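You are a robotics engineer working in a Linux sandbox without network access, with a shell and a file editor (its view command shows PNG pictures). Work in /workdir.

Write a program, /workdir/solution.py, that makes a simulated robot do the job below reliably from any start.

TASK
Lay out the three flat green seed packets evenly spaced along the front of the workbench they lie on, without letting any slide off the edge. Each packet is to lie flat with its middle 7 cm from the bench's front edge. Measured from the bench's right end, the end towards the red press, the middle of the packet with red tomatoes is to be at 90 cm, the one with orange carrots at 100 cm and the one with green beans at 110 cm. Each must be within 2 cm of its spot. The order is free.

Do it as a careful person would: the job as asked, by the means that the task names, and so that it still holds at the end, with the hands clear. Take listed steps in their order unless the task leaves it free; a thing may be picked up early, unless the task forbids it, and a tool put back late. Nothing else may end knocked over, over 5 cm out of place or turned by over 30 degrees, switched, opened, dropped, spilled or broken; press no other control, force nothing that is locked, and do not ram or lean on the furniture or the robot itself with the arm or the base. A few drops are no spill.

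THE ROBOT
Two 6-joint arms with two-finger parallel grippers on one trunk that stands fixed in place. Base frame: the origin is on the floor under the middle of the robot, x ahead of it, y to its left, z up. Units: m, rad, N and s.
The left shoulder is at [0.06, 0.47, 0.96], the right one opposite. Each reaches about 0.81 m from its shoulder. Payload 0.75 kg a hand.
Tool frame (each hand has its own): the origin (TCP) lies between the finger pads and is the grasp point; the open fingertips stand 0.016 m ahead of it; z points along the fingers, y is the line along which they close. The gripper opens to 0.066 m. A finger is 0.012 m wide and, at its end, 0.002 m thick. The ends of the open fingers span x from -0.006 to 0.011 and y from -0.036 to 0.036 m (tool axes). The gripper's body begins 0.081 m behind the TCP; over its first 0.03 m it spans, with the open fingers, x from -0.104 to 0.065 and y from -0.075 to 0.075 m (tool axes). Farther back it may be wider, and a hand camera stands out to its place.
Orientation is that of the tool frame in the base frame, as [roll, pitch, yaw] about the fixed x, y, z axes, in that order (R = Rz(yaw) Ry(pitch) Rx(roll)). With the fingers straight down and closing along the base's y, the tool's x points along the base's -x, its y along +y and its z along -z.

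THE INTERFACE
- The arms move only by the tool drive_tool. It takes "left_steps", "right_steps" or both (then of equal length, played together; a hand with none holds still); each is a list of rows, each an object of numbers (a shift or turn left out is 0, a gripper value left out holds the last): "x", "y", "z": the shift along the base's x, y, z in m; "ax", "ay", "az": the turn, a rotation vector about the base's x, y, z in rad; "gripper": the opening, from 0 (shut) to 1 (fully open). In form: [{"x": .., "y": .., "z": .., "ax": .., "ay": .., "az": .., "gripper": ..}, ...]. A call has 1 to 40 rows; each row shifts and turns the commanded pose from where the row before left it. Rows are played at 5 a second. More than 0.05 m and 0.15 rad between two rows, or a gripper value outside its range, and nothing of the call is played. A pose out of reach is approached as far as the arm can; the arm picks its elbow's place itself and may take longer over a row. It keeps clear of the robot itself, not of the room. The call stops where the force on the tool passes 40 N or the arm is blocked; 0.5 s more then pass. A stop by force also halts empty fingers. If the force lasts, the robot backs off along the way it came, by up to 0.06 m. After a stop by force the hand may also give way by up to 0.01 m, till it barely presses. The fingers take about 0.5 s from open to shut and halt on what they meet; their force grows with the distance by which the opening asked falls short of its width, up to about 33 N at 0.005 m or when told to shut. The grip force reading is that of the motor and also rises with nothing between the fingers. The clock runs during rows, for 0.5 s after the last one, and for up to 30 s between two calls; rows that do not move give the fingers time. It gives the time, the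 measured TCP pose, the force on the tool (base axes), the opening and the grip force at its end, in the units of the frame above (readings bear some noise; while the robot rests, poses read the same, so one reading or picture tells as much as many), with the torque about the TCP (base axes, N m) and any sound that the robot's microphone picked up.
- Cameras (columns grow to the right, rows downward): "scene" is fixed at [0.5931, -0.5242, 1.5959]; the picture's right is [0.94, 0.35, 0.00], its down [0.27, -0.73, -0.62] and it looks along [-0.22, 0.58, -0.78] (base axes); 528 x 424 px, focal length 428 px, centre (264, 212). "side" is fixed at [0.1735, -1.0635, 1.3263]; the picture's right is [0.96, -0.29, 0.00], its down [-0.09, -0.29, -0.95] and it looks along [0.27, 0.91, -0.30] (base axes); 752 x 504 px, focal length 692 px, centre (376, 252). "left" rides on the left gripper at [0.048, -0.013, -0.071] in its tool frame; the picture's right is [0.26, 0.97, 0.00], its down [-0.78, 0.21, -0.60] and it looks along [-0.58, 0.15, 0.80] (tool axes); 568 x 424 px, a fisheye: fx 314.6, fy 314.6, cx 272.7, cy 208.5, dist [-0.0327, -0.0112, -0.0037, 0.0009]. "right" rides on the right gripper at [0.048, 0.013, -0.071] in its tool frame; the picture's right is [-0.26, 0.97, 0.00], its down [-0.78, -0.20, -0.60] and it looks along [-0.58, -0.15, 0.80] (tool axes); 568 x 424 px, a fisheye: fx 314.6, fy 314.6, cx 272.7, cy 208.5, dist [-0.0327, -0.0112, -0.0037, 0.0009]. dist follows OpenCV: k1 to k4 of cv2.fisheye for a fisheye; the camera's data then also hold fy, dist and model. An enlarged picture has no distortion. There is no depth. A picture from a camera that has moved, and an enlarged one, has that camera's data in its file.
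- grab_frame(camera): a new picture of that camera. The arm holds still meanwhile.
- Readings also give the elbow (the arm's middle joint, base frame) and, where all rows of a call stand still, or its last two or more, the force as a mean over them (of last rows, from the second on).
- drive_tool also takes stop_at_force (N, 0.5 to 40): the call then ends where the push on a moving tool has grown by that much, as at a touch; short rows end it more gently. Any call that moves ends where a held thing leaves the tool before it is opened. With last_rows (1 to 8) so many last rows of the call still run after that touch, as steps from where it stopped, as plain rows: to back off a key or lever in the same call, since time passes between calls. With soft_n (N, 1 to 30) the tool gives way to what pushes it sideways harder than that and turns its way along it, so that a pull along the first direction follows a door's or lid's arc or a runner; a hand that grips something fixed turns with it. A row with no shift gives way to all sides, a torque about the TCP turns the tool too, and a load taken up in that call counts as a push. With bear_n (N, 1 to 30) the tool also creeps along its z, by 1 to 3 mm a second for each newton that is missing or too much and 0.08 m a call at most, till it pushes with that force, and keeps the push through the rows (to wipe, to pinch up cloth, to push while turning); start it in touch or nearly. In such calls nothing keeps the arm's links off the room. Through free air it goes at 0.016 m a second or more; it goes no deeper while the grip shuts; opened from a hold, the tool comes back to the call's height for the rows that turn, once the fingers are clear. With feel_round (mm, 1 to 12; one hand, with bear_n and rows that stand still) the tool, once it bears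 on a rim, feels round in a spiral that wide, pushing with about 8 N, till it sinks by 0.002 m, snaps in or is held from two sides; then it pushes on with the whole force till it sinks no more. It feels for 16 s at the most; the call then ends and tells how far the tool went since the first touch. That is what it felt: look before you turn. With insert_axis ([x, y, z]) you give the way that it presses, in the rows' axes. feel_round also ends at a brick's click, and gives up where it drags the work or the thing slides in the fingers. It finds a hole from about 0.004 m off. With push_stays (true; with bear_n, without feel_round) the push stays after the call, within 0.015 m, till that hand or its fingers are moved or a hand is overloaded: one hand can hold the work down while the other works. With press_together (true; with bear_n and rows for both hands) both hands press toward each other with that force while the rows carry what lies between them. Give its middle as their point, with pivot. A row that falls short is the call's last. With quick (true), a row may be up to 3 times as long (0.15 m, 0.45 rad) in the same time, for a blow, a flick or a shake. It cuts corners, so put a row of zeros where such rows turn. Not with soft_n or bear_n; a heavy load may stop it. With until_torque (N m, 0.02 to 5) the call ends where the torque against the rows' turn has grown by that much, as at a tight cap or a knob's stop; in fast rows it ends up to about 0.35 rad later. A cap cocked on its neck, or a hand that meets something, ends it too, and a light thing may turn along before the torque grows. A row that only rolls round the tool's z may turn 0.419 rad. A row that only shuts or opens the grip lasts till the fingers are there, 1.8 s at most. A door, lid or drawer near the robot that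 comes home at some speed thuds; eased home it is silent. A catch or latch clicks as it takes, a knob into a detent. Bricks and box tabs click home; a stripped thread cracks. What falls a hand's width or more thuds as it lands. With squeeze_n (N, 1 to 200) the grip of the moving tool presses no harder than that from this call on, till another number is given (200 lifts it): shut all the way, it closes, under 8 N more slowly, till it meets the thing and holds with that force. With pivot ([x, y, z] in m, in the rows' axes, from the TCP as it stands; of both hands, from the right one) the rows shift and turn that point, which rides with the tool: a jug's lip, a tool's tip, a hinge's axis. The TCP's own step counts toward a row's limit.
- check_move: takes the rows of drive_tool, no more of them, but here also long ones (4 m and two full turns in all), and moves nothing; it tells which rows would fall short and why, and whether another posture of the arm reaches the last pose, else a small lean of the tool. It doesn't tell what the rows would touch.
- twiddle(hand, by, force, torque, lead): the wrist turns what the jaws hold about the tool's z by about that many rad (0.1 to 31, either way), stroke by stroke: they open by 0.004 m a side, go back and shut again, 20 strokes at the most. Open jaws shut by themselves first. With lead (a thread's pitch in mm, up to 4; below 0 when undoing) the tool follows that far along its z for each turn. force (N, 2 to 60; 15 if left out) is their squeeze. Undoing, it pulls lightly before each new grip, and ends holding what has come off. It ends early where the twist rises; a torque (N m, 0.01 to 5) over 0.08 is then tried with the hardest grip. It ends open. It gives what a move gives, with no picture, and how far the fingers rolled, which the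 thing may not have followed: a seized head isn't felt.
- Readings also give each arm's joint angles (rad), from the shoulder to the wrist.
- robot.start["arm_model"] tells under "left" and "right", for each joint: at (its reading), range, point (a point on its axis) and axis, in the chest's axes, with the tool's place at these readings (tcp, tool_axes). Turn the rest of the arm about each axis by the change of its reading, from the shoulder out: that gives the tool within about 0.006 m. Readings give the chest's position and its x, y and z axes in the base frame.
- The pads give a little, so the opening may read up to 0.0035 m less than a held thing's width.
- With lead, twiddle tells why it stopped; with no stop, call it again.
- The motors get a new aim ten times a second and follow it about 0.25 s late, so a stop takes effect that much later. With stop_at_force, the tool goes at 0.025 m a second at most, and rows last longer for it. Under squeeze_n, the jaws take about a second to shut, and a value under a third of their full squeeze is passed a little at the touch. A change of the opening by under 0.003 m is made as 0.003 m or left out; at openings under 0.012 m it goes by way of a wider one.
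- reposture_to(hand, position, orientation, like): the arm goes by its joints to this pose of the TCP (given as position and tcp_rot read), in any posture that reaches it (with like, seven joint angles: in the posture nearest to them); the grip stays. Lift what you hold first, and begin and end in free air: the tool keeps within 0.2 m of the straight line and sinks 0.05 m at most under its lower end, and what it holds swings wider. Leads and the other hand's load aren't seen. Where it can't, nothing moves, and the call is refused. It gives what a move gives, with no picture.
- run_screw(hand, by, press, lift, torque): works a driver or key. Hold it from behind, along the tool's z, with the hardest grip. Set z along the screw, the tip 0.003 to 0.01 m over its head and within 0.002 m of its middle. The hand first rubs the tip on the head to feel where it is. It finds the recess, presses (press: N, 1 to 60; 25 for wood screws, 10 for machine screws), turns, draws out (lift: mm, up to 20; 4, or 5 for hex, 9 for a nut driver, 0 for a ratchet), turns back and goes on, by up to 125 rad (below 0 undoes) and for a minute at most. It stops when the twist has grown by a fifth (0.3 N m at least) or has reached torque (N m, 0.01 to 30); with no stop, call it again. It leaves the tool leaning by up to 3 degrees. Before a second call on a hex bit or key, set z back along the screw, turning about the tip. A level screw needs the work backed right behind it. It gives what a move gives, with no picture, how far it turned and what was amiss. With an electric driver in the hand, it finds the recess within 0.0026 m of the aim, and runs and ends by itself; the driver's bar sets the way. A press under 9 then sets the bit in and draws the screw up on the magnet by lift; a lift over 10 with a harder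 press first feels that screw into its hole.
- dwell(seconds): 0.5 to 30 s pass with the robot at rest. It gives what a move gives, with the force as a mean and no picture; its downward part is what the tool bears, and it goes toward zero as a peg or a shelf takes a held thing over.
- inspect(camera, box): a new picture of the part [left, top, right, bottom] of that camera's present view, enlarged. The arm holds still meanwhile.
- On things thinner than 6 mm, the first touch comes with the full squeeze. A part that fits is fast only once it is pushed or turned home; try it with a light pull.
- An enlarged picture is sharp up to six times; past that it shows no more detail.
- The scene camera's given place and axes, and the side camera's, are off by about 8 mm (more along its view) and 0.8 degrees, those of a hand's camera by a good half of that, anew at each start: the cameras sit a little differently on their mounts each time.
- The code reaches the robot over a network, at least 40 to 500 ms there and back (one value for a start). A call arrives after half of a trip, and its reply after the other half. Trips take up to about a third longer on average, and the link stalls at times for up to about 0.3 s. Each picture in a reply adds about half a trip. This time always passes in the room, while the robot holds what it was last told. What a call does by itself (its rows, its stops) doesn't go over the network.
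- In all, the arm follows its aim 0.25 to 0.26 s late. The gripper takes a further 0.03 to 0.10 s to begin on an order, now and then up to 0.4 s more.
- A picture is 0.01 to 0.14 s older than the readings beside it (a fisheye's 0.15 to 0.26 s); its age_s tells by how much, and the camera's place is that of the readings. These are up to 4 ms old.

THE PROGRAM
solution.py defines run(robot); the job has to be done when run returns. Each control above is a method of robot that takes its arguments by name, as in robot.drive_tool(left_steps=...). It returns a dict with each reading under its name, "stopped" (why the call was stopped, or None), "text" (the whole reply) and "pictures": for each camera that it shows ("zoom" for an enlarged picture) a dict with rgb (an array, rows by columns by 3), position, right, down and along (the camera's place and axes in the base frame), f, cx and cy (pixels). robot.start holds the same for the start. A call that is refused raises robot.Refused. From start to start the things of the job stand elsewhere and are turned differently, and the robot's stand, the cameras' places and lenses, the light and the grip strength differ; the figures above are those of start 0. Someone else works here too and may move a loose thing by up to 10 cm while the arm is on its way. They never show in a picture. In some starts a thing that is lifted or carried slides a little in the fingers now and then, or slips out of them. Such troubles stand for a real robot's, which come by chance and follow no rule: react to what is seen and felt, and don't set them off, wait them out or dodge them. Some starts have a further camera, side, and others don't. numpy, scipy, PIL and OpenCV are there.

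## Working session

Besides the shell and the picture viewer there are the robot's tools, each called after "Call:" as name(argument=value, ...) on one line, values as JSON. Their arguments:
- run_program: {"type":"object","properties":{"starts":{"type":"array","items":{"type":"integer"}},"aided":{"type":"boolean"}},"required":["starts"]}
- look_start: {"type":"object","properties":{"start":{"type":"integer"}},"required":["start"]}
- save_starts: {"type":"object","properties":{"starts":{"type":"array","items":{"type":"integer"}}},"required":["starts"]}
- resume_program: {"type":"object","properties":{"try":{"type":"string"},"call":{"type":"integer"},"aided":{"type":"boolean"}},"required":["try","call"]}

Start 0 reads:
clock: 0.0
left_position: [0.3641, 0.2067, 1.0149]
left_tcp_rot: [3.133, -0.007, 3.14]
left_ft_force: [0.9, 0.1, 0.6]
left_ft_torque: [-0.02, 0.01, 0.02]
left_finger_gap: 0.0661
left_grip_force: 0.1
left_joint angles: [0.716, 0.161, 0.0, 1.518, -0.002, 1.477, 0.714]
left_elbow: [0.14, 0.4, 1.2467]
right_position: [0.3251, -0.1405, 1.0415]
right_tcp_rot: [-3.136, -0.005, -3.14]
right_ft_force: [-0.7, 0.2, -0.3]
right_ft_torque: [-0.02, 0.0, 0.0]
right_finger_gap: 0.0661
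right_grip_force: 0.1
right_joint angles: [0.894, 0.223, 0.0, 1.342, 0.0, 1.585, 0.89]
right_elbow: [0.1379, -0.3728, 1.2391]
chest position: [-0.0001, 0.0002, 0.9599]
chest axes: [[1.0, 0.0, 0.0], [0.0, 1.0, 0.0], [0.0, 0.0, 1.0]]
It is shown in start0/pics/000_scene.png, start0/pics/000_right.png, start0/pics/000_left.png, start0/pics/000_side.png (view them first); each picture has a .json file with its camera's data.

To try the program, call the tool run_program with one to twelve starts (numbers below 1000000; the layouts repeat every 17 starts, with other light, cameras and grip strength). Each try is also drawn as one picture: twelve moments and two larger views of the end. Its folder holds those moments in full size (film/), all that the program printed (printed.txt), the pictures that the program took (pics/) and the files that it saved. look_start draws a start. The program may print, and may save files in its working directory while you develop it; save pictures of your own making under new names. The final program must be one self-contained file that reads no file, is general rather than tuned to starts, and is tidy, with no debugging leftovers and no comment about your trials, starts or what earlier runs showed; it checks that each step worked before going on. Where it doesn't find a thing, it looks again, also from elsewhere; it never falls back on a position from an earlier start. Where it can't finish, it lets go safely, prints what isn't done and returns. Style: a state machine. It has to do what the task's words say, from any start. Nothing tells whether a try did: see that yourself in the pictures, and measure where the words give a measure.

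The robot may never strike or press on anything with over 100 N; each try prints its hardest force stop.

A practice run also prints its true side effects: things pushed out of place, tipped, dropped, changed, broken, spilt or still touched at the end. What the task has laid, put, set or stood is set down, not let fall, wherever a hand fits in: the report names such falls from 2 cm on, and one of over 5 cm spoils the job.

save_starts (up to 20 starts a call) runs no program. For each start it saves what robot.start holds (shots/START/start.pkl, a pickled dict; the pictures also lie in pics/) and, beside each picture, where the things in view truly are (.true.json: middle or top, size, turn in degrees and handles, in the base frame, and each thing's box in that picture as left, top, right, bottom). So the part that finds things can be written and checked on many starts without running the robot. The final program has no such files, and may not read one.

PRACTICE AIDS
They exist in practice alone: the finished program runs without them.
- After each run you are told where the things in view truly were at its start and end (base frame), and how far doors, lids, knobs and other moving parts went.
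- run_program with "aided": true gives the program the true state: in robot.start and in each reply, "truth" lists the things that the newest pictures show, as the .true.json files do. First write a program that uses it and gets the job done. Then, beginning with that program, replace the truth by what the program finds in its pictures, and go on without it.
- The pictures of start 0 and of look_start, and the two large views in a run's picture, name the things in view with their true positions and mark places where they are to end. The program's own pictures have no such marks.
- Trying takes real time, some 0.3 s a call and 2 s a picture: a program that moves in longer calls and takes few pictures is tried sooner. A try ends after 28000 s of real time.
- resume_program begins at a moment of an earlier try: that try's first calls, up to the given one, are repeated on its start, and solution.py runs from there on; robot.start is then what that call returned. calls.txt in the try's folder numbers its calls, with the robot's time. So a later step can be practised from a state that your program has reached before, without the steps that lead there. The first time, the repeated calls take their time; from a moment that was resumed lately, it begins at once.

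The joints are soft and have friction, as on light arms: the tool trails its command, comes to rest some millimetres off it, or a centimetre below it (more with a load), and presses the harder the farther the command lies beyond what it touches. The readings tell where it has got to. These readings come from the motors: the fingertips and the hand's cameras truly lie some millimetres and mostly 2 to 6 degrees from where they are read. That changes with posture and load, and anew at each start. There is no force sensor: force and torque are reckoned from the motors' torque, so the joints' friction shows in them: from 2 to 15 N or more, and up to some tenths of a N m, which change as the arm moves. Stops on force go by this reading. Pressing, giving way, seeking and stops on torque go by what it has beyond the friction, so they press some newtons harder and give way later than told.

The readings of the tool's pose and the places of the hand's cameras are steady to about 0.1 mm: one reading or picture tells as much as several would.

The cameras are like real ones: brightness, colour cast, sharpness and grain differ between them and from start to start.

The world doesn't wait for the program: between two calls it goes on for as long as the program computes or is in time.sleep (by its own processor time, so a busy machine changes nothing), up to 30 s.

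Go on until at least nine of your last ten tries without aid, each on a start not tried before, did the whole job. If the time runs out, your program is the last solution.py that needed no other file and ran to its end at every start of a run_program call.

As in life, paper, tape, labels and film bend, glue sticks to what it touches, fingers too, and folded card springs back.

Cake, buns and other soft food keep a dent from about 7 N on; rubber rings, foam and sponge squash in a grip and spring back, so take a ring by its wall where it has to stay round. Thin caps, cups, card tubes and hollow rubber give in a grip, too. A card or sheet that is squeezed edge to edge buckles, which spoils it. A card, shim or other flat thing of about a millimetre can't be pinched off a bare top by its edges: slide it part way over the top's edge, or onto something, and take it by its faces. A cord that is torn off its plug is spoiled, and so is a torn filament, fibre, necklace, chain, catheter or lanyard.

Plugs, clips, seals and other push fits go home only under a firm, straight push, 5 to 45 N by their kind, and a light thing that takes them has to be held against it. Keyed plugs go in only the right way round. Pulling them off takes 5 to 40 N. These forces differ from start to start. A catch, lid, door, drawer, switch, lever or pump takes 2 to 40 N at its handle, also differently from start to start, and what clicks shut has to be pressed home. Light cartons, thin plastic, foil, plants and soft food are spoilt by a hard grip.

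```bash
cd /workdir; ls -laR . | head -50; for f in start0/pics/*.json; do echo $f; cat $f; echo; done; nproc; python3 -V; python3 -c "import cv2, numpy, scipy; print(cv2.__version__, numpy.__version__, scipy.__version__)"
```

```text
.:
total 16
drwxr-xr-x  4 agent agent 4096 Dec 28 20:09 .
drwxr-xr-x 22 root  root  4096 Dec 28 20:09 ..
drwxr-xr-x  2 agent agent 4096 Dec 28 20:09 pics
drwxr-xr-x  3 agent agent 4096 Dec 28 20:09 start0

./pics:
total 8
drwxr-xr-x 2 agent agent 4096 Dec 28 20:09 .
drwxr-xr-x 4 agent agent 4096 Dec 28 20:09 ..

./start0:
total 12
drwxr-xr-x 3 agent agent 4096 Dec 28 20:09 .
drwxr-xr-x 4 agent agent 4096 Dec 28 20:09 ..
drwxr-xr-x 2 agent agent 4096 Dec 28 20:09 pics

./start0/pics:
total 1668
drwxr-xr-x 2 agent agent   4096 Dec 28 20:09 .
drwxr-xr-x 3 agent agent   4096 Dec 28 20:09 ..
-rw-r--r-- 1 agent agent    276 Jan  1  1970 000_left.json
-rw-r--r-- 1 agent agent 342439 Jan  1  1970 000_left.png
-rw-r--r-- 1 agent agent    277 Jan  1  1970 000_right.json
-rw-r--r-- 1 agent agent 360171 Jan  1  1970 000_right.png
-rw-r--r-- 1 agent agent    198 Jan  1  1970 000_scene.json
-rw-r--r-- 1 agent agent 364669 Jan  1  1970 000_scene.png
-rw-r--r-- 1 agent agent    199 Jan  1  1970 000_side.json
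-rw-r--r-- 1 agent agent 606351 Jan  1  1970 000_side.png
start0/pics/000_left.json
{"position": [0.3166, 0.1928, 1.0865], "right": [-0.2541, 0.9671, 0.0102], "down": [0.7811, 0.1989, 0.5919], "along": [0.5704, 0.1584, -0.8059], "f": 314.6, "cx": 272.7, "cy": 208.5, "fy": 314.6, "dist": [-0.0327, -0.0112, -0.0037, 0.0009], "model": "fisheye", "age_s": 0.184}
start0/pics/000_right.json
{"position": [0.2765, -0.127, 1.1126], "right": [0.2545, 0.9671, -0.0075], "down": [0.7792, -0.2005, 0.5939], "along": [0.5728, -0.157, -0.8045], "f": 314.6, "cx": 272.7, "cy": 208.5, "fy": 314.6, "dist": [-0.0327, -0.0112, -0.0037, 0.0009], "model": "fisheye", "age_s": 0.228}
start0/pics/000_scene.json
{"position": [0.5931, -0.5242, 1.5959], "right": [0.9366, 0.3503, 0.0], "down": [0.2737, -0.7317, -0.6242], "along": [-0.2187, 0.5847, -0.7812], "f": 427.9, "cx": 264.0, "cy": 212.0, "age_s": 0.078}
start0/pics/000_side.json
{"position": [0.1735, -1.0635, 1.3263], "right": [0.9582, -0.2862, 0.0], "down": [-0.0853, -0.2855, -0.9546], "along": [0.2732, 0.9147, -0.2979], "f": 692.4, "cx": 376.0, "cy": 252.0, "age_s": 0.114}
2
Python 3.13.15
4.12.0 2.3.5 1.16.1
```

View /workdir/start0/pics/000_scene.png

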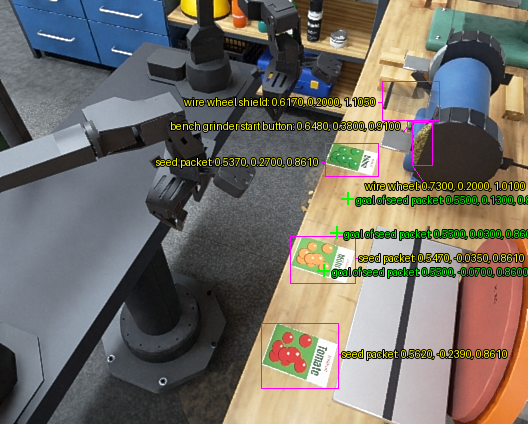

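View /workdir/start0/pics/000_right.png

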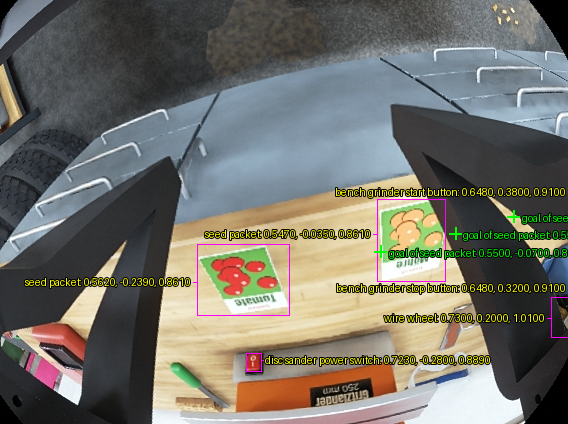

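View /workdir/start0/pics/000_left.png

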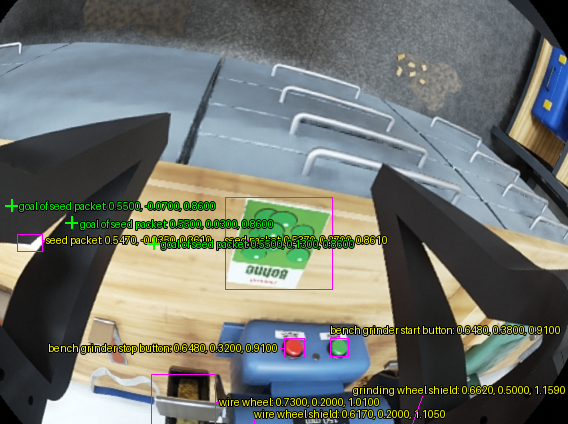

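View /workdir/start0/pics/000_side.png

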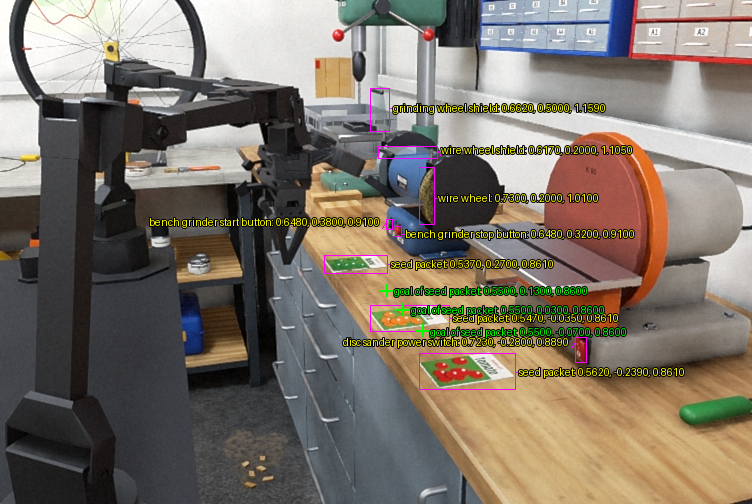

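Call:
save_starts(starts=[0,1,2,3,4,5,6,7,8,9,10,11,12,13,14,15,16])

```text
shots/0: start.pkl, pics/000_scene.true.json, pics/000_right.true.json, pics/000_left.true.json, pics/000_side.true.json
shots/1: start.pkl, pics/000_scene.true.json, pics/000_right.true.json, pics/000_left.true.json, pics/000_side.true.json
shots/2: start.pkl, pics/000_scene.true.json, pics/000_right.true.json, pics/000_left.true.json, pics/000_side.true.json
shots/3: start.pkl, pics/000_scene.true.json, pics/000_right.true.json, pics/000_left.true.json, pics/000_side.true.json
shots/4: start.pkl, pics/000_scene.true.json, pics/000_right.true.json, pics/000_left.true.json, pics/000_side.true.json
shots/5: start.pkl, pics/000_scene.true.json, pics/000_right.true.json, pics/000_left.true.json, pics/000_side.true.json
shots/6: start.pkl, pics/000_scene.true.json, pics/000_right.true.json, pics/000_left.true.json, pics/000_side.true.json
shots/7: start.pkl, pics/000_scene.true.json, pics/000_right.true.json, pics/000_left.true.json, pics/000_side.true.json
shots/8: start.pkl, pics/000_scene.true.json, pics/000_right.true.json, pics/000_left.true.json, pics/000_side.true.json
shots/9: start.pkl, pics/000_scene.true.json, pics/000_right.true.json, pics/000_left.true.json, pics/000_side.true.json
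shots/10: start.pkl, pics/000_scene.true.json, pics/000_right.true.json, pics/000_left.true.json, pics/000_side.true.json
shots/11: start.pkl, pics/000_scene.true.json, pics/000_right.true.json, pics/000_left.true.json, pics/000_side.true.json
shots/12: start.pkl, pics/000_scene.true.json, pics/000_right.true.json, pics/000_left.true.json, pics/000_side.true.json
shots/13: start.pkl, pics/000_scene.true.json, pics/000_right.true.json, pics/000_left.true.json, pics/000_side.true.json
shots/14: start.pkl, pics/000_scene.true.json, pics/000_right.true.json, pics/000_left.true.json, pics/000_side.true.json
shots/15: start.pkl, pics/000_scene.true.json, pics/000_right.true.json, pics/000_left.true.json, pics/000_side.true.json
shots/16: start.pkl, pics/000_scene.true.json, pics/000_right.true.json, pics/000_left.true.json, pics/000_side.true.json
```

Call:
look_start(start=1)

```text
clock: 0.0
left_position: [0.3578, 0.2171, 1.0621]
left_tcp_rot: [3.136, -0.007, 3.142]
left_ft_force: [-0.8, 0.4, -0.2]
left_ft_torque: [0.02, 0.02, -0.03]
left_finger_gap: 0.0659
left_grip_force: 0.1
left_joint angles: [0.703, 0.112, 0.0, 1.424, 0.002, 1.616, 0.702]
left_elbow: [0.131, 0.4099, 1.251]
right_position: [0.3511, -0.6872, 1.0038]
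right_tcp_rot: [3.119, -0.03, 3.14]
right_ft_force: [-0.3, 0.5, -0.5]
right_ft_torque: [0.01, 0.03, 0.03]
right_finger_gap: 0.0659
right_grip_force: 0.1
right_joint angles: [-0.641, 0.052, 0.0, 1.696, 0.0, 1.429, -0.641]
right_elbow: [0.1199, -0.515, 1.2559]
chest position: [0.0, -0.0002, 0.9601]
chest axes: [[1.0, 0.0, 0.0], [0.0, 1.0, 0.0], [0.0, 0.0, 1.0]]
pictures: runs/002_start1/pics/000_scene.png, runs/002_start1/pics/000_right.png, runs/002_start1/pics/000_left.png, runs/002_start1/pics/000_side.png
```

```bash
cd /workdir; ls shots/0 shots/0/pics; cat shots/0/pics/000_scene.true.json; echo; cat shots/0/pics/000_side.true.json; python3 -c "
import pickle
s=pickle.load(open('shots/0/start.pkl','rb'))
for k,v in s.items():
    if k=='pictures':
        for c,p in v.items(): print(c,{a:(b if a!='rgb' else b.shape) for a,b in p.items()})
    else: print(k,repr(v))
"
```

```text
shots/0:
pics
start.pkl

shots/0/pics:
000_left.json
000_left.png
000_left.true.json
000_right.json
000_right.png
000_right.true.json
000_scene.json
000_scene.png
000_scene.true.json
000_side.json
000_side.png
000_side.true.json
{"time_s": 0.0, "things": [{"name": "seed packet", "centre": [0.547, -0.035, 0.861], "size": [0.08, 0.115, 0.002], "yaw": -90.0, "tilt": 0, "foot_top_z": [0.86, 0.862], "box": [290, 236, 355, 283]}, {"name": "machine bench", "top": [0.55, 0.03, 0.86], "size": [0.24, 0.12], "yaw": -90.0}, {"name": "seed packet", "centre": [0.562, -0.239, 0.861], "size": [0.08, 0.115, 0.002], "yaw": -90.0, "tilt": 0, "foot_top_z": [0.86, 0.862], "box": [261, 323, 338, 388]}, {"name": "seed packet", "centre": [0.537, 0.27, 0.861], "size": [0.08, 0.115, 0.002], "yaw": -90.0, "tilt": 0, "foot_top_z": [0.86, 0.862], "box": [325, 143, 378, 176]}, {"name": "wire wheel shield", "centre": [0.617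, 0.2, 1.105], "handles": [[0.582, 0.2, 1.105]], "moves": "turns", "axis": [0.0, 1.0, 0.0], "pivot": [0.672, 0.2, 1.105], "now": -0.0, "shut_open": [0.0, 80.0], "box": [382, 81, 439, 120]}, {"name": "bench grinder stop button", "centre": [0.648, 0.32, 0.91], "handles": [[0.644, 0.32, 0.91]], "moves": "slides", "axis": [1.0, 0.0, 0.0], "now": -0.0, "shut_open": [0.0, 0.003]}, {"name": "bench grinder start button", "centre": [0.648, 0.38, 0.91], "handles": [[0.644, 0.38, 0.91]], "moves": "slides", "axis": [1.0, 0.0, 0.0], "now": -0.0, "shut_open": [0.0, 0.003], "box": [407, 121, 412, 131]}, {"name": "wire wheel", "centre": [0.73, 0.2, 1.01], "moves": "turns", "axis": [0.0, -1.0, 0.0], "pivot": [0.73, 0.2, 1.01], "now": 0.0, "shut_open": [0.0, 360.0], "box": [412, 122, 432, 165]}, {"name": "grinding wheel shield", "centre": [0.662, 0.5, 1.159], "handles": [[0.656, 0.5, 1.194]], "moves": "turns", "axis": [0.0, 1.0, 0.0], "pivot": [0.672, 0.5, 1.105], "now": 80.0, "shut_open": [0.0, 80.0]}, {"name": "disc sander power switch", "centre": [0.723, -0.28, 0.889], "handles": [[0.717, -0.28, 0.9]], "moves": "turns", "axis": [0.0, 1.0, 0.0], "pivot": [0.726, -0.28, 0.89], "now": -9.0, "shut_open": [-9.0, 9.0]}]}
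{"time_s": 0.0, "things": [{"name": "seed packet", "centre": [0.547, -0.035, 0.861], "size": [0.08, 0.115, 0.002], "yaw": -90.0, "tilt": 0, "foot_top_z": [0.86, 0.862], "box": [370, 305, 449, 331]}, {"name": "machine bench", "top": [0.55, 0.03, 0.86], "size": [0.24, 0.12], "yaw": -90.0}, {"name": "seed packet", "centre": [0.562, -0.239, 0.861], "size": [0.08, 0.115, 0.002], "yaw": -90.0, "tilt": 0, "foot_top_z": [0.86, 0.862], "box": [419, 353, 515, 389]}, {"name": "seed packet", "centre": [0.537, 0.27, 0.861], "size": [0.08, 0.115, 0.002], "yaw": -90.0, "tilt": 0, "foot_top_z": [0.86, 0.862], "box": [324, 255, 387, 273]}, {"name": "wire wheel shield", "centre": [0.617, 0.2, 1.105], "handles": [[0.582, 0.2, 1.105]], "moves": "turns", "axis": [0.0, 1.0, 0.0], "pivot": [0.672, 0.2, 1.105], "now": -0.0, "shut_open": [0.0, 80.0], "box": [378, 146, 437, 158]}, {"name": "bench grinder stop button", "centre": [0.648, 0.32, 0.91], "handles": [[0.644, 0.32, 0.91]], "moves": "slides", "axis": [1.0, 0.0, 0.0], "now": -0.0, "shut_open": [0.0, 0.003], "box": [395, 226, 401, 236]}, {"name": "bench grinder start button", "centre": [0.648, 0.38, 0.91], "handles": [[0.644, 0.38, 0.91]], "moves": "slides", "axis": [1.0, 0.0, 0.0], "now": -0.0, "shut_open": [0.0, 0.003], "box": [386, 219, 392, 229]}, {"name": "wire wheel", "centre": [0.73, 0.2, 1.01], "moves": "turns", "axis": [0.0, -1.0, 0.0], "pivot": [0.73, 0.2, 1.01], "now": 0.0, "shut_open": [0.0, 360.0], "box": [419, 167, 434, 224]}, {"name": "grinding wheel shield", "centre": [0.662, 0.5, 1.159], "handles": [[0.656, 0.5, 1.194]], "moves": "turns", "axis": [0.0, 1.0, 0.0], "pivot": [0.672, 0.5, 1.105], "now": 80.0, "shut_open": [0.0, 80.0], "box": [370, 88, 389, 131]}, {"name": "disc sander power switch", "centre": [0.723, -0.28, 0.889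], "handles": [[0.717, -0.28, 0.9]], "moves": "turns", "axis": [0.0, 1.0, 0.0], "pivot": [0.726, -0.28, 0.89], "now": -9.0, "shut_open": [-9.0, 9.0], "box": [575, 337, 586, 362]}]}stopped None
text 'clock: 0.0\nleft_position: [0.3641, 0.2067, 1.0149]\nleft_tcp_rot: [3.133, -0.007, 3.14]\nleft_ft_force: [0.9, 0.1, 0.6]\nleft_ft_torque: [-0.02, 0.01, 0.02]\nleft_finger_gap: 0.0661\nleft_grip_force: 0.1\nleft_joint angles: [0.716, 0.161, 0.0, 1.518, -0.002, 1.477, 0.714]\nleft_elbow: [0.14, 0.4, 1.2467]\nright_position: [0.3251, -0.1405, 1.0415]\nright_tcp_rot: [-3.136, -0.005, -3.14]\nright_ft_force: [-0.7, 0.2, -0.3]\nright_ft_torque: [-0.02, 0.0, 0.0]\nright_finger_gap: 0.0661\nright_grip_force: 0.1\nright_joint angles: [0.894, 0.223, 0.0, 1.342, 0.0, 1.585, 0.89]\nright_elbow: [0.1379, -0.3728, 1.2391]\nchest position: [-0.0001, 0.0002, 0.9599]\nchest axes: [[1.0, 0.0, 0.0], [0.0, 1.0, 0.0], [0.0, 0.0, 1.0]]'
clock 0.0
left_position [0.3641, 0.2067, 1.0149]
left_tcp_rot [3.133, -0.007, 3.14]
left_ft_force [0.9, 0.1, 0.6]
left_ft_torque [-0.02, 0.01, 0.02]
left_finger_gap 0.0661
left_grip_force 0.1
left_joint angles [0.716, 0.161, 0.0, 1.518, -0.002, 1.477, 0.714]
left_elbow [0.14, 0.4, 1.2467]
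right_position [0.3251, -0.1405, 1.0415]
right_tcp_rot [-3.136, -0.005, -3.14]
right_ft_force [-0.7, 0.2, -0.3]
right_ft_torque [-0.02, 0.0, 0.0]
right_finger_gap 0.0661
right_grip_force 0.1
right_joint angles [0.894, 0.223, 0.0, 1.342, 0.0, 1.585, 0.89]
right_elbow [0.1379, -0.3728, 1.2391]
chest position [-0.0001, 0.0002, 0.9599]
chest axes [[1.0, 0.0, 0.0], [0.0, 1.0, 0.0], [0.0, 0.0, 1.0]]
scene {'position': array([ 0.5931, -0.5242,  1.5959]), 'right': array([0.9366, 0.3503, 0.    ]), 'down': array([ 0.2737, -0.7317, -0.6242]), 'along': array([-0.2187,  0.5847, -0.7812]), 'f': 427.9, 'cx': 264.0, 'cy': 212.0, 'age_s': 0.078, 'rgb': (424, 528, 3)}
right {'position': array([ 0.2765, -0.127 ,  1.1126]), 'right': array([ 0.2545,  0.9671, -0.0075]), 'down': array([ 0.7792, -0.2005,  0.5939]), 'along': array([ 0.5728, -0.157 , -0.8045]), 'f': 314.6, 'cx': 272.7, 'cy': 208.5, 'fy': 314.6, 'dist': array([-0.0327, -0.0112, -0.0037,  0.0009]), 'model': 'fisheye', 'age_s': 0.228, 'rgb': (424, 568, 3)}
left {'position': array([0.3166, 0.1928, 1.0865]), 'right': array([-0.2541,  0.9671,  0.0102]), 'down': array([0.7811, 0.1989, 0.5919]), 'along': array([ 0.5704,  0.1584, -0.8059]), 'f': 314.6, 'cx': 272.7, 'cy': 208.5, 'fy': 314.6, 'dist': array([-0.0327, -0.0112, -0.0037,  0.0009]), 'model': 'fisheye', 'age_s': 0.184, 'rgb': (424, 568, 3)}
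side {'position': array([ 0.1735, -1.0635,  1.3263]), 'right': array([ 0.9582, -0.2862,  0.    ]), 'down': array([-0.0853, -0.2855, -0.9546]), 'along': array([ 0.2732,  0.9147, -0.2979]), 'f': 692.4, 'cx': 376.0, 'cy': 252.0, 'age_s': 0.114, 'rgb': (504, 752, 3)}
arm_model {'left': {'at': [0.71489, 0.15987, 0.0, 1.51791, -0.00157, 1.4762, 0.71332], 'range': [[-3.05433, 3.05433], [-1.81514, 1.22173], [0.0, 0.0], [0.03491, 3.10669], [-3.05433, 3.05433], [-1.8326, 2.19911], [-3.05433, 3.05433]], 'point': [[0.06, 0.47, -0.048], [0.06, 0.47, 0.0], [0.06, 0.47, 0.0], [0.1405, 0.4001, 0.2867], [0.2906, 0.2698, 0.2653], [0.3657, 0.2046, 0.2546], [0.3648, 0.2056, 0.1499]], 'axis': [[0.0, 0.0, -1.0], [0.6556, 0.7551, 0.0], [0.0, 0.0, 0.0], [0.6556, 0.7551, 0.0], [-0.7508, 0.6518, 0.1068], [0.6557, 0.755, 0.0015], [0.0084, -0.0093, 0.9999]], 'slides': [False, False, False, False, False, False, False], 'tcp': [0.3641, 0.2065, 0.0549], 'tool_axes': [[-1.0, 0.0009, 0.0076], [0.001, 1.0, 0.0093], [-0.0076, 0.0093, -0.9999]]}, 'right': {'at': [0.89326, 0.2227, 0.0, 1.34233, 0.00052, 1.58476, 0.89012], 'range': [[-3.05433, 3.05433], [-1.81514, 1.22173], [0.0, 0.0], [0.03491, 3.10669], [-3.05433, 3.05433], [-1.8326, 2.19911], [-3.05433, 3.05433]], 'point': [[0.06, -0.47, -0.0481], [0.06, -0.47, 0.0], [0.06, -0.47, 0.0], [0.1379, -0.3731, 0.2794], [0.2633, -0.2173, 0.2806], [0.326, -0.1394, 0.2812], [0.3254, -0.14, 0.1765]], 'axis': [[0.0, 0.0, 1.0], [-0.7791, 0.6269, 0.0], [0.0, 0.0, 0.0], [-0.7791, 0.6269, 0.0], [0.6269, 0.7791, 0.0059], [-0.7791, 0.6269, 0.0005], [-0.0055, -0.0059, -1.0]], 'slides': [False, False, False, False, False, False, False], 'tcp': [0.325, -0.1406, 0.0815], 'tool_axes': [[-1.0, -0.0023, 0.0047], [-0.0023, 1.0, -0.0059], [-0.0047, -0.0059, -1.0]]}}
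```

```bash
cd /workdir; cat > mont.py <<'E'
import pickle,cv2,numpy as np,sys
for cam in ['scene','side','left','right']:
    ims=[]
    for s in range(17):
        d=pickle.load(open(f'shots/{s}/start.pkl','rb'))
        if cam in d['pictures']:
            im=d['pictures'][cam]['rgb'][:,:,::-1].copy()
        else: im=np.zeros((424,528,3),np.uint8)
        im=cv2.resize(im,(528,424) if cam!='side' else (528,354))
        cv2.putText(im,str(s),(5,25),0,0.9,(0,255,255),2)
        ims.append(im)
    ims.append(np.zeros_like(ims[0]))
    for k in range(2):
        sub=ims[9*k:9*k+9]
        cv2.imwrite(f'/tmp/m_{cam}{k}.png',np.vstack([np.hstack(sub[3*r:3*r+3]) for r in range(3)]))
E
python3 mont.py
```

```text
(no output)
```

View /tmp/m_scene0.png

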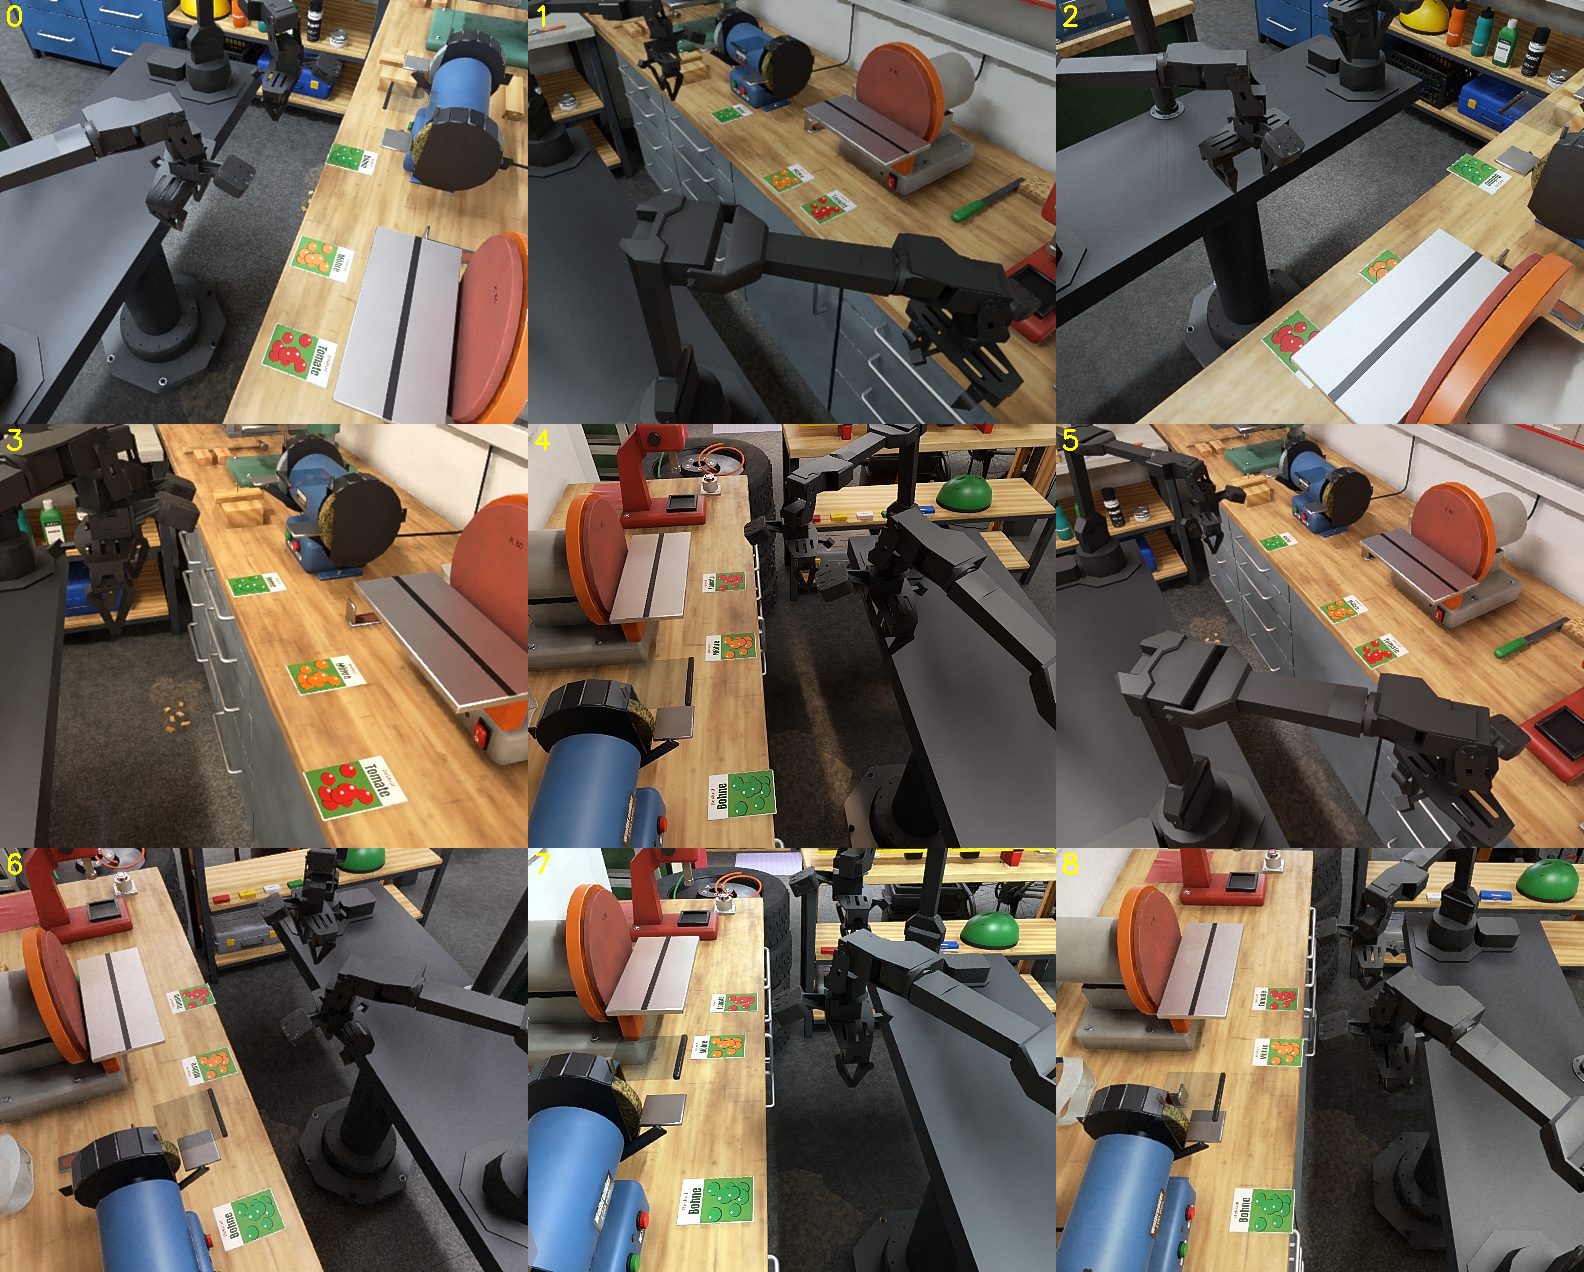

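View /tmp/m_scene1.png

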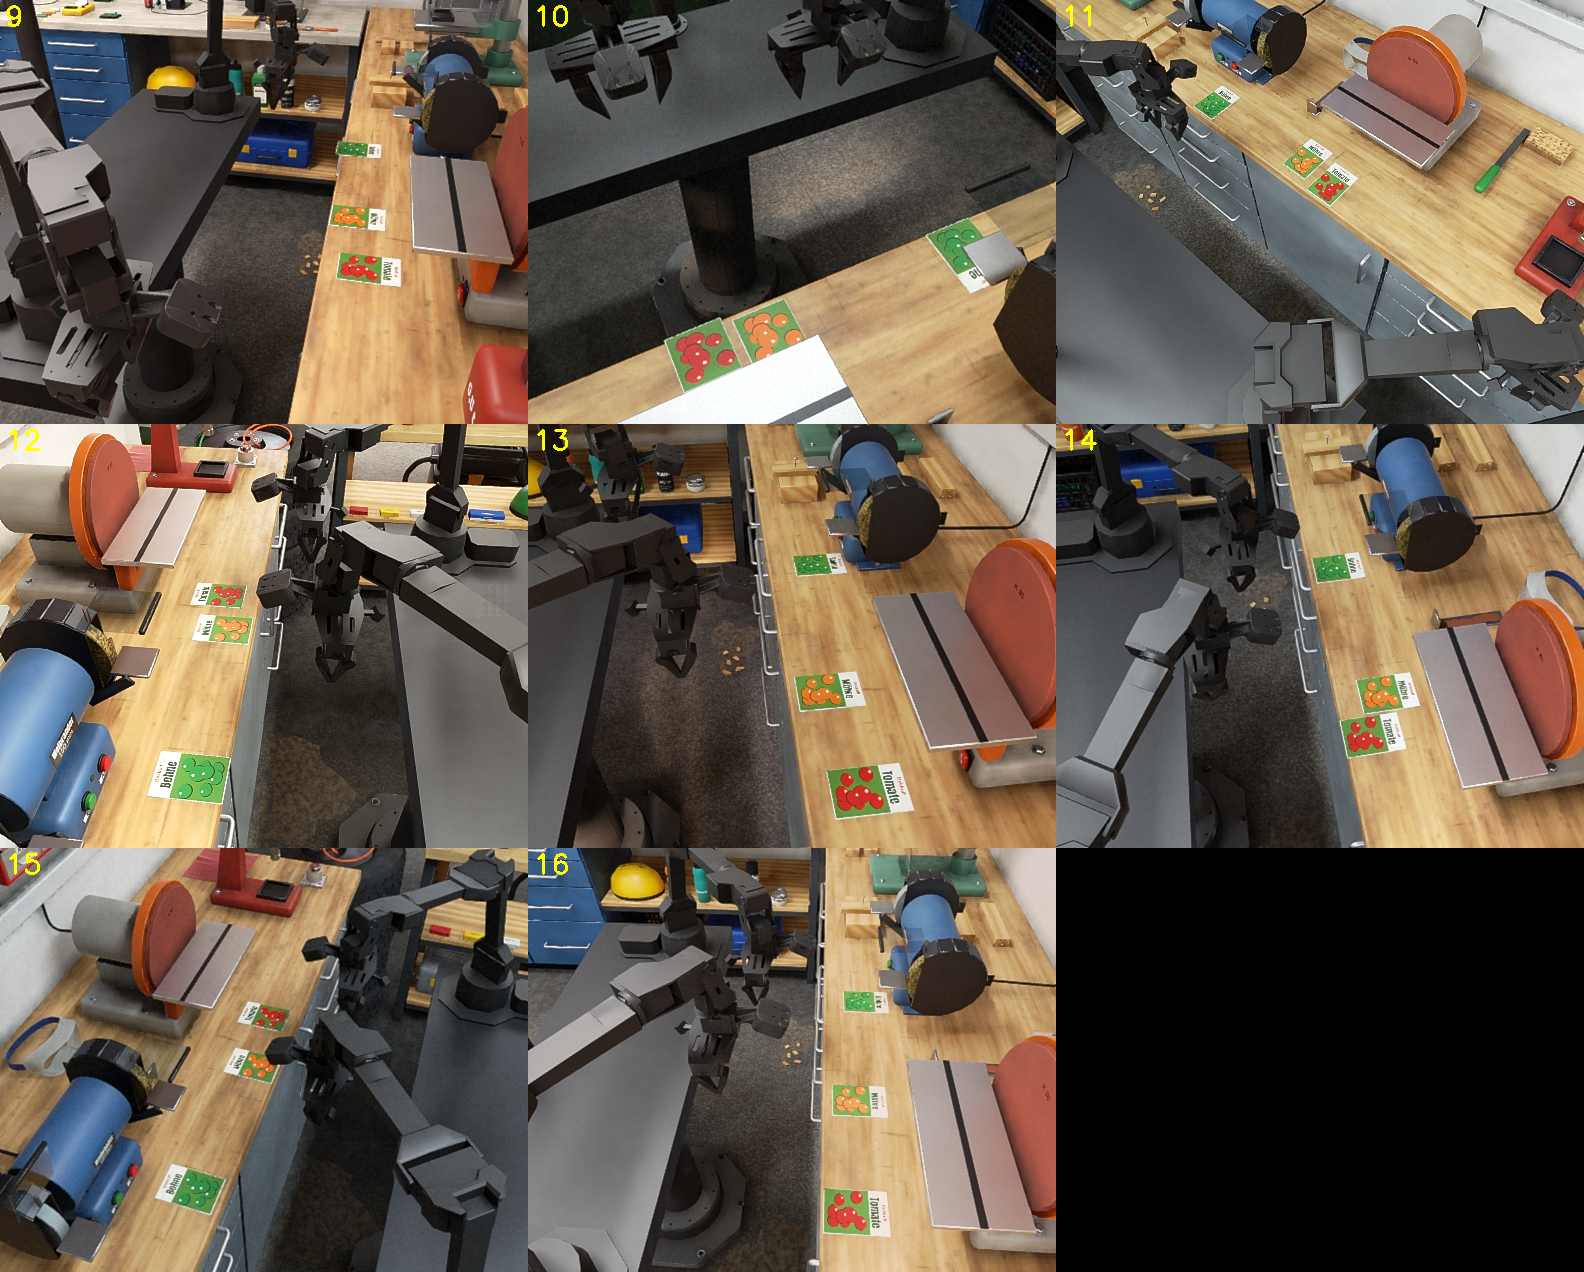

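```bash
cd /workdir; cat > tab.py <<'E'
import json,glob,pickle,numpy as np,sys
for s in map(int,sys.argv[1:]):
    th={}
    for f in glob.glob(f'shots/{s}/pics/*.true.json'):
        for t in json.load(open(f))['things']:
            p=t.get('centre',t.get('top'))
            th[(t['name'],tuple(p))]=t
    d=pickle.load(open(f'shots/{s}/start.pkl','rb'))
    print('==',s,list(d['pictures']),'L',d['left_position'],'R',d['right_position'],'chest',d['chest position'], 'sh',d['arm_model']['left']['point'][1])
    print('   scene',d['pictures']['scene']['position'],d['pictures']['scene']['f'], 'side',d['pictures'].get('side',{}).get('position'))
    for (n,p),t in sorted(th.items()):
        if n in('seed packet','machine bench','wire wheel','wire wheel shield','disc sander power switch'): print('   ',n,p,t.get('yaw'),t.get('now',''))
E
python3 tab.py $(seq 0 16); cat shots/*/pics/*.true.json | grep -o '"name": "[^"]*"' | sort | uniq -c
```

```text
== 0 ['scene', 'right', 'left', 'side'] L [0.3641, 0.2067, 1.0149] R [0.3251, -0.1405, 1.0415] chest [-0.0001, 0.0002, 0.9599] sh [0.06, 0.47, 0.0]
   scene [ 0.5931 -0.5242  1.5959] 427.9 side [ 0.1735 -1.0635  1.3263]
    disc sander power switch (0.723, -0.28, 0.889) None -9.0
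    machine bench (0.55, 0.03, 0.86) -90.0 
    seed packet (0.537, 0.27, 0.861) -90.0 
    seed packet (0.547, -0.035, 0.861) -90.0 
    seed packet (0.562, -0.239, 0.861) -90.0 
    wire wheel (0.73, 0.2, 1.01) None 0.0
    wire wheel shield (0.617, 0.2, 1.105) None -0.0
== 1 ['scene', 'right', 'left', 'side'] L [0.3578, 0.2171, 1.0621] R [0.3511, -0.6872, 1.0038] chest [0.0, -0.0002, 0.9601] sh [0.06, 0.47, 0.0]
   scene [ 0.0158 -0.8308  1.5813] 455.5 side [ 0.5639 -1.13    1.1755]
    machine bench (0.55, 0.08, 0.86) -90.0 
    seed packet (0.544, -0.04, 0.861) -90.0 
    seed packet (0.559, -0.191, 0.861) -90.0 
    seed packet (0.588, 0.346, 0.861) -90.0 
    wire wheel (0.73, 0.25, 1.01) None 0.0
    wire wheel shield (0.617, 0.25, 1.105) None -0.0
== 2 ['scene', 'right', 'left', 'side'] L [0.3049, 0.1811, 1.1288] R [0.3335, -0.1185, 1.015] chest [-0.0002, -0.0, 0.9599] sh [0.06, 0.47, 0.0]
   scene [ 0.8534 -0.4398  1.535 ] 471.3 side [0.5962 0.8393 1.2322]
    disc sander power switch (0.723, -0.23, 0.889) None -9.0
    machine bench (0.55, 0.08, 0.86) -90.0 
    seed packet (0.526, 0.337, 0.861) -90.0 
    seed packet (0.562, -0.217, 0.861) -90.0 
    seed packet (0.581, -0.009, 0.861) -90.0 
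    wire wheel (0.73, 0.25, 1.01) None 0.0
    wire wheel shield (0.617, 0.25, 1.105) None -0.0
== 3 ['scene', 'right', 'left', 'side'] L [0.3451, 0.0794, 1.0135] R [0.3136, -0.1653, 1.0692] chest [-0.0, -0.0001, 0.96] sh [0.06, 0.47, 0.0]
   scene [ 0.3517 -0.7634  1.4142] 536.1 side [0.3201 1.0242 1.3847]
    machine bench (0.6, -0.02, 0.86) -90.0 
    seed packet (0.583, -0.347, 0.861) -90.0 
    seed packet (0.592, 0.212, 0.861) -90.0 
    seed packet (0.628, -0.117, 0.861) -90.0 
    wire wheel (0.78, 0.15, 1.01) None 0.0
    wire wheel shield (0.667, 0.15, 1.105) None -0.0
== 4 ['scene', 'right', 'left', 'side'] L [0.2814, 0.0716, 1.082] R [0.3737, -0.1887, 1.0153] chest [0.0001, 0.0002, 0.9599] sh [0.06, 0.47, 0.0]
   scene [0.478  0.5481 1.5677] 432.6 side [ 0.3461 -0.855   1.3443]
    disc sander power switch (0.722, -0.33, 0.889) None -9.0
    machine bench (0.55, -0.02, 0.86) -90.0 
    seed packet (0.531, 0.211, 0.861) -90.0 
    seed packet (0.547, -0.142, 0.861) -90.0 
    seed packet (0.563, -0.383, 0.861) -90.0 
    wire wheel shield (0.617, 0.15, 1.105) None -0.0
== 5 ['scene', 'right', 'left', 'side'] L [0.3207, 0.151, 1.0154] R [0.3261, -0.719, 1.0643] chest [-0.0001, -0.0003, 0.96] sh [0.06, 0.47, 0.0]
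   scene [ 0.0766 -0.8598  1.6238] 426.3 side [ 0.6912 -1.1067  1.357 ]
    machine bench (0.6, 0.03, 0.86) -90.0 
    seed packet (0.583, -0.29, 0.861) -90.0 
    seed packet (0.585, 0.295, 0.861) -90.0 
    seed packet (0.589, -0.108, 0.861) -90.0 
    wire wheel shield (0.667, 0.2, 1.105) None -0.0
== 6 ['scene', 'right', 'left', 'side'] L [0.3221, 0.1464, 1.0149] R [0.2781, -0.0827, 1.0703] chest [0.0001, 0.0, 0.96] sh [0.06, 0.47, 0.0]
   scene [0.6216 0.5568 1.6445] 417.4 side [ 0.1296 -0.6883  1.1808]
    machine bench (0.55, 0.08, 0.86) -90.0 
    seed packet (0.532, -0.239, 0.861) -90.0 
    seed packet (0.546, -0.011, 0.861) -90.0 
    seed packet (0.572, 0.345, 0.861) -90.0 
    wire wheel (0.73, 0.25, 1.01) None 0.0
    wire wheel shield (0.617, 0.25, 1.105) None -0.0
== 7 ['scene', 'right', 'left', 'side'] L [0.345, 0.0795, 1.0146] R [0.3111, -0.1699, 1.095] chest [-0.0, -0.0, 0.9599] sh [0.06, 0.47, 0.0]
   scene [0.4618 0.5998 1.4848] 450.5 side [ 0.158  -0.7717  1.2661]
    machine bench (0.55, -0.02, 0.86) -90.0 
    seed packet (0.554, -0.338, 0.861) -90.0 
    seed packet (0.557, 0.212, 0.861) -90.0 
    seed packet (0.58, -0.167, 0.861) -90.0 
    wire wheel (0.73, 0.15, 1.01) None 0.0
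    wire wheel shield (0.617, 0.15, 1.105) None -0.0
== 8 ['scene', 'right', 'left', 'side'] L [0.3113, 0.1691, 1.0654] R [0.3326, -0.1208, 1.0147] chest [-0.0001, 0.0001, 0.9599] sh [0.06, 0.47, 0.0]
   scene [0.4178 0.5729 1.6622] 429.5 side [-0.093   1.0608  1.3432]
    disc sander power switch (0.723, -0.23, 0.889) None -9.0
    machine bench (0.55, 0.08, 0.86) -90.0 
    seed packet (0.531, 0.348, 0.861) -90.0 
    seed packet (0.532, -0.017, 0.861) -90.0 
    seed packet (0.552, -0.188, 0.861) -90.0 
    wire wheel (0.73, 0.25, 1.01) None 0.0
    wire wheel shield (0.617, 0.25, 1.105) None -0.0
== 9 ['scene', 'right', 'left', 'side'] L [0.324, 0.1431, 1.0152] R [0.3176, -0.7268, 1.0486] chest [-0.0001, 0.0, 0.9601] sh [0.06, 0.47, 0.0]
   scene [ 0.5369 -1.05    1.494 ] 531.1 side [0.223  0.9541 1.5105]
    machine bench (0.55, -0.02, 0.86) -90.0 
    seed packet (0.522, 0.224, 0.861) -90.0 
    seed packet (0.54, -0.095, 0.861) -90.0 
    seed packet (0.571, -0.262, 0.861) -90.0 
    wire wheel (0.73, 0.15, 1.01) None 0.0
    wire wheel shield (0.617, 0.15, 1.105) None -0.0
== 10 ['scene', 'right', 'left', 'side'] L [0.3422, 0.0916, 1.0438] R [0.3045, -0.1814, 1.0698] chest [0.0, -0.0001, 0.96] sh [0.06, 0.47, 0.0]
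   scene [ 0.928  -0.2373  1.5871] 582.5 side [0.5373 0.7509 1.2067]
    machine bench (0.6, -0.02, 0.86) -90.0 
    seed packet (0.585, -0.2, 0.861) -90.0 
    seed packet (0.589, 0.215, 0.861) -90.0 
    seed packet (0.596, -0.107, 0.861) -90.0 
    wire wheel (0.78, 0.15, 1.01) None 0.0
    wire wheel shield (0.667, 0.15, 1.105) None -0.0
== 11 ['scene', 'right', 'left', 'side'] L [0.3306, 0.1268, 1.0147] R [0.3185, -0.7287, 1.0805] chest [-0.0, -0.0001, 0.96] sh [0.06, 0.47, 0.0]
   scene [ 0.0527 -0.6127  1.7974] 437.8 side [0.4285 0.6933 1.3267]
    machine bench (0.55, -0.02, 0.86) -90.0 
    seed packet (0.543, -0.203, 0.861) -90.0 
    seed packet (0.544, 0.245, 0.861) -90.0 
    seed packet (0.563, -0.099, 0.861) -90.0 
    wire wheel (0.73, 0.15, 1.01) None 0.0
    wire wheel shield (0.617, 0.15, 1.105) None -0.0
== 12 ['scene', 'right', 'left', 'side'] L [0.3311, 0.1266, 1.0143] R [0.3767, -0.1824, 1.015] chest [-0.0001, 0.0, 0.9602] sh [0.06, 0.47, 0.0]
   scene [0.3671 0.6186 1.5206] 480.1 side [ 0.7045 -1.014   1.4041]
    disc sander power switch (0.722, -0.33, 0.889) None -9.0
    machine bench (0.55, -0.02, 0.86) -90.0 
    seed packet (0.532, 0.249, 0.861) -90.0 
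    seed packet (0.541, -0.09, 0.861) -90.0 
    seed packet (0.57, -0.2, 0.861) -90.0 
    wire wheel (0.73, 0.15, 1.01) None 0.0
    wire wheel shield (0.617, 0.15, 1.105) None -0.0
== 13 ['scene', 'right', 'left', 'side'] L [0.2744, 0.0943, 1.0677] R [0.3712, -0.1927, 1.0152] chest [0.0001, -0.0003, 0.9601] sh [0.06, 0.47, 0.0]
   scene [ 0.4565 -0.723   1.5391] 512.4 side [0.4846 0.7358 1.2976]
    disc sander power switch (0.772, -0.33, 0.889) None -9.0
    machine bench (0.6, -0.02, 0.86) -90.0 
    seed packet (0.602, -0.153, 0.861) -90.0 
    seed packet (0.626, -0.35, 0.861) -90.0 
    seed packet (0.647, 0.227, 0.861) -90.0 
    wire wheel shield (0.667, 0.15, 1.105) None -0.0
== 14 ['scene', 'right', 'left', 'side'] L [0.327, 0.1366, 1.0354] R [0.2635, -0.1218, 1.0922] chest [0.0, -0.0, 0.96] sh [0.06, 0.47, 0.0]
   scene [ 0.3583 -0.625   1.8888] 582.5 side [ 0.505  -0.6614  1.2702]
    machine bench (0.55, 0.03, 0.86) -90.0 
    seed packet (0.535, -0.158, 0.861) -90.0 
    seed packet (0.55, 0.275, 0.861) -90.0 
    seed packet (0.585, -0.073, 0.861) -90.0 
    wire wheel (0.73, 0.2, 1.01) None 0.0
    wire wheel shield (0.617, 0.2, 1.105) None -0.0
== 15 ['scene', 'right', 'left', 'side'] L [0.3229, 0.1445, 1.0153] R [0.336, -0.112, 1.0461] chest [-0.0001, 0.0001, 0.9598] sh [0.06, 0.47, 0.0]
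   scene [0.2222 0.7994 1.8499] 582.5 side [0.1198 0.7437 1.2155]
    machine bench (0.55, 0.03, 0.86) -90.0 
    seed packet (0.538, -0.042, 0.861) -90.0 
    seed packet (0.548, 0.296, 0.861) -90.0 
    seed packet (0.564, -0.205, 0.861) -90.0 
    wire wheel (0.73, 0.2, 1.01) None 0.0
    wire wheel shield (0.617, 0.2, 1.105) None -0.0
== 16 ['scene', 'right', 'left', 'side'] L [0.3426, 0.0899, 1.0141] R [0.3045, -0.1802, 1.0692] chest [0.0001, -0.0, 0.96] sh [0.06, 0.47, 0.0]
   scene [ 0.4493 -0.5991  1.6006] 420.1 side [0.3891 0.7528 1.1508]
    machine bench (0.55, -0.02, 0.86) -90.0 
    seed packet (0.542, -0.318, 0.861) -90.0 
    seed packet (0.558, -0.08, 0.861) -90.0 
    seed packet (0.588, 0.233, 0.861) -90.0 
    wire wheel (0.73, 0.15, 1.01) None 0.0
    wire wheel shield (0.617, 0.15, 1.105) None -0.0
     16 "name": "arbor press ram"
     16 "name": "bearing housing"
     44 "name": "bench grinder start button"
     60 "name": "bench grinder stop button"
     24 "name": "disc sander power switch"
      4 "name": "grinding wheel shield"
      4 "name": "machine bench top right drawer"
     68 "name": "machine bench"
     16 "name": "pressed bearing"
     16 "name": "sanding disc"
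    204 "name": "seed packet"
     68 "name": "wire wheel shield"
     56 "name": "wire wheel"
```

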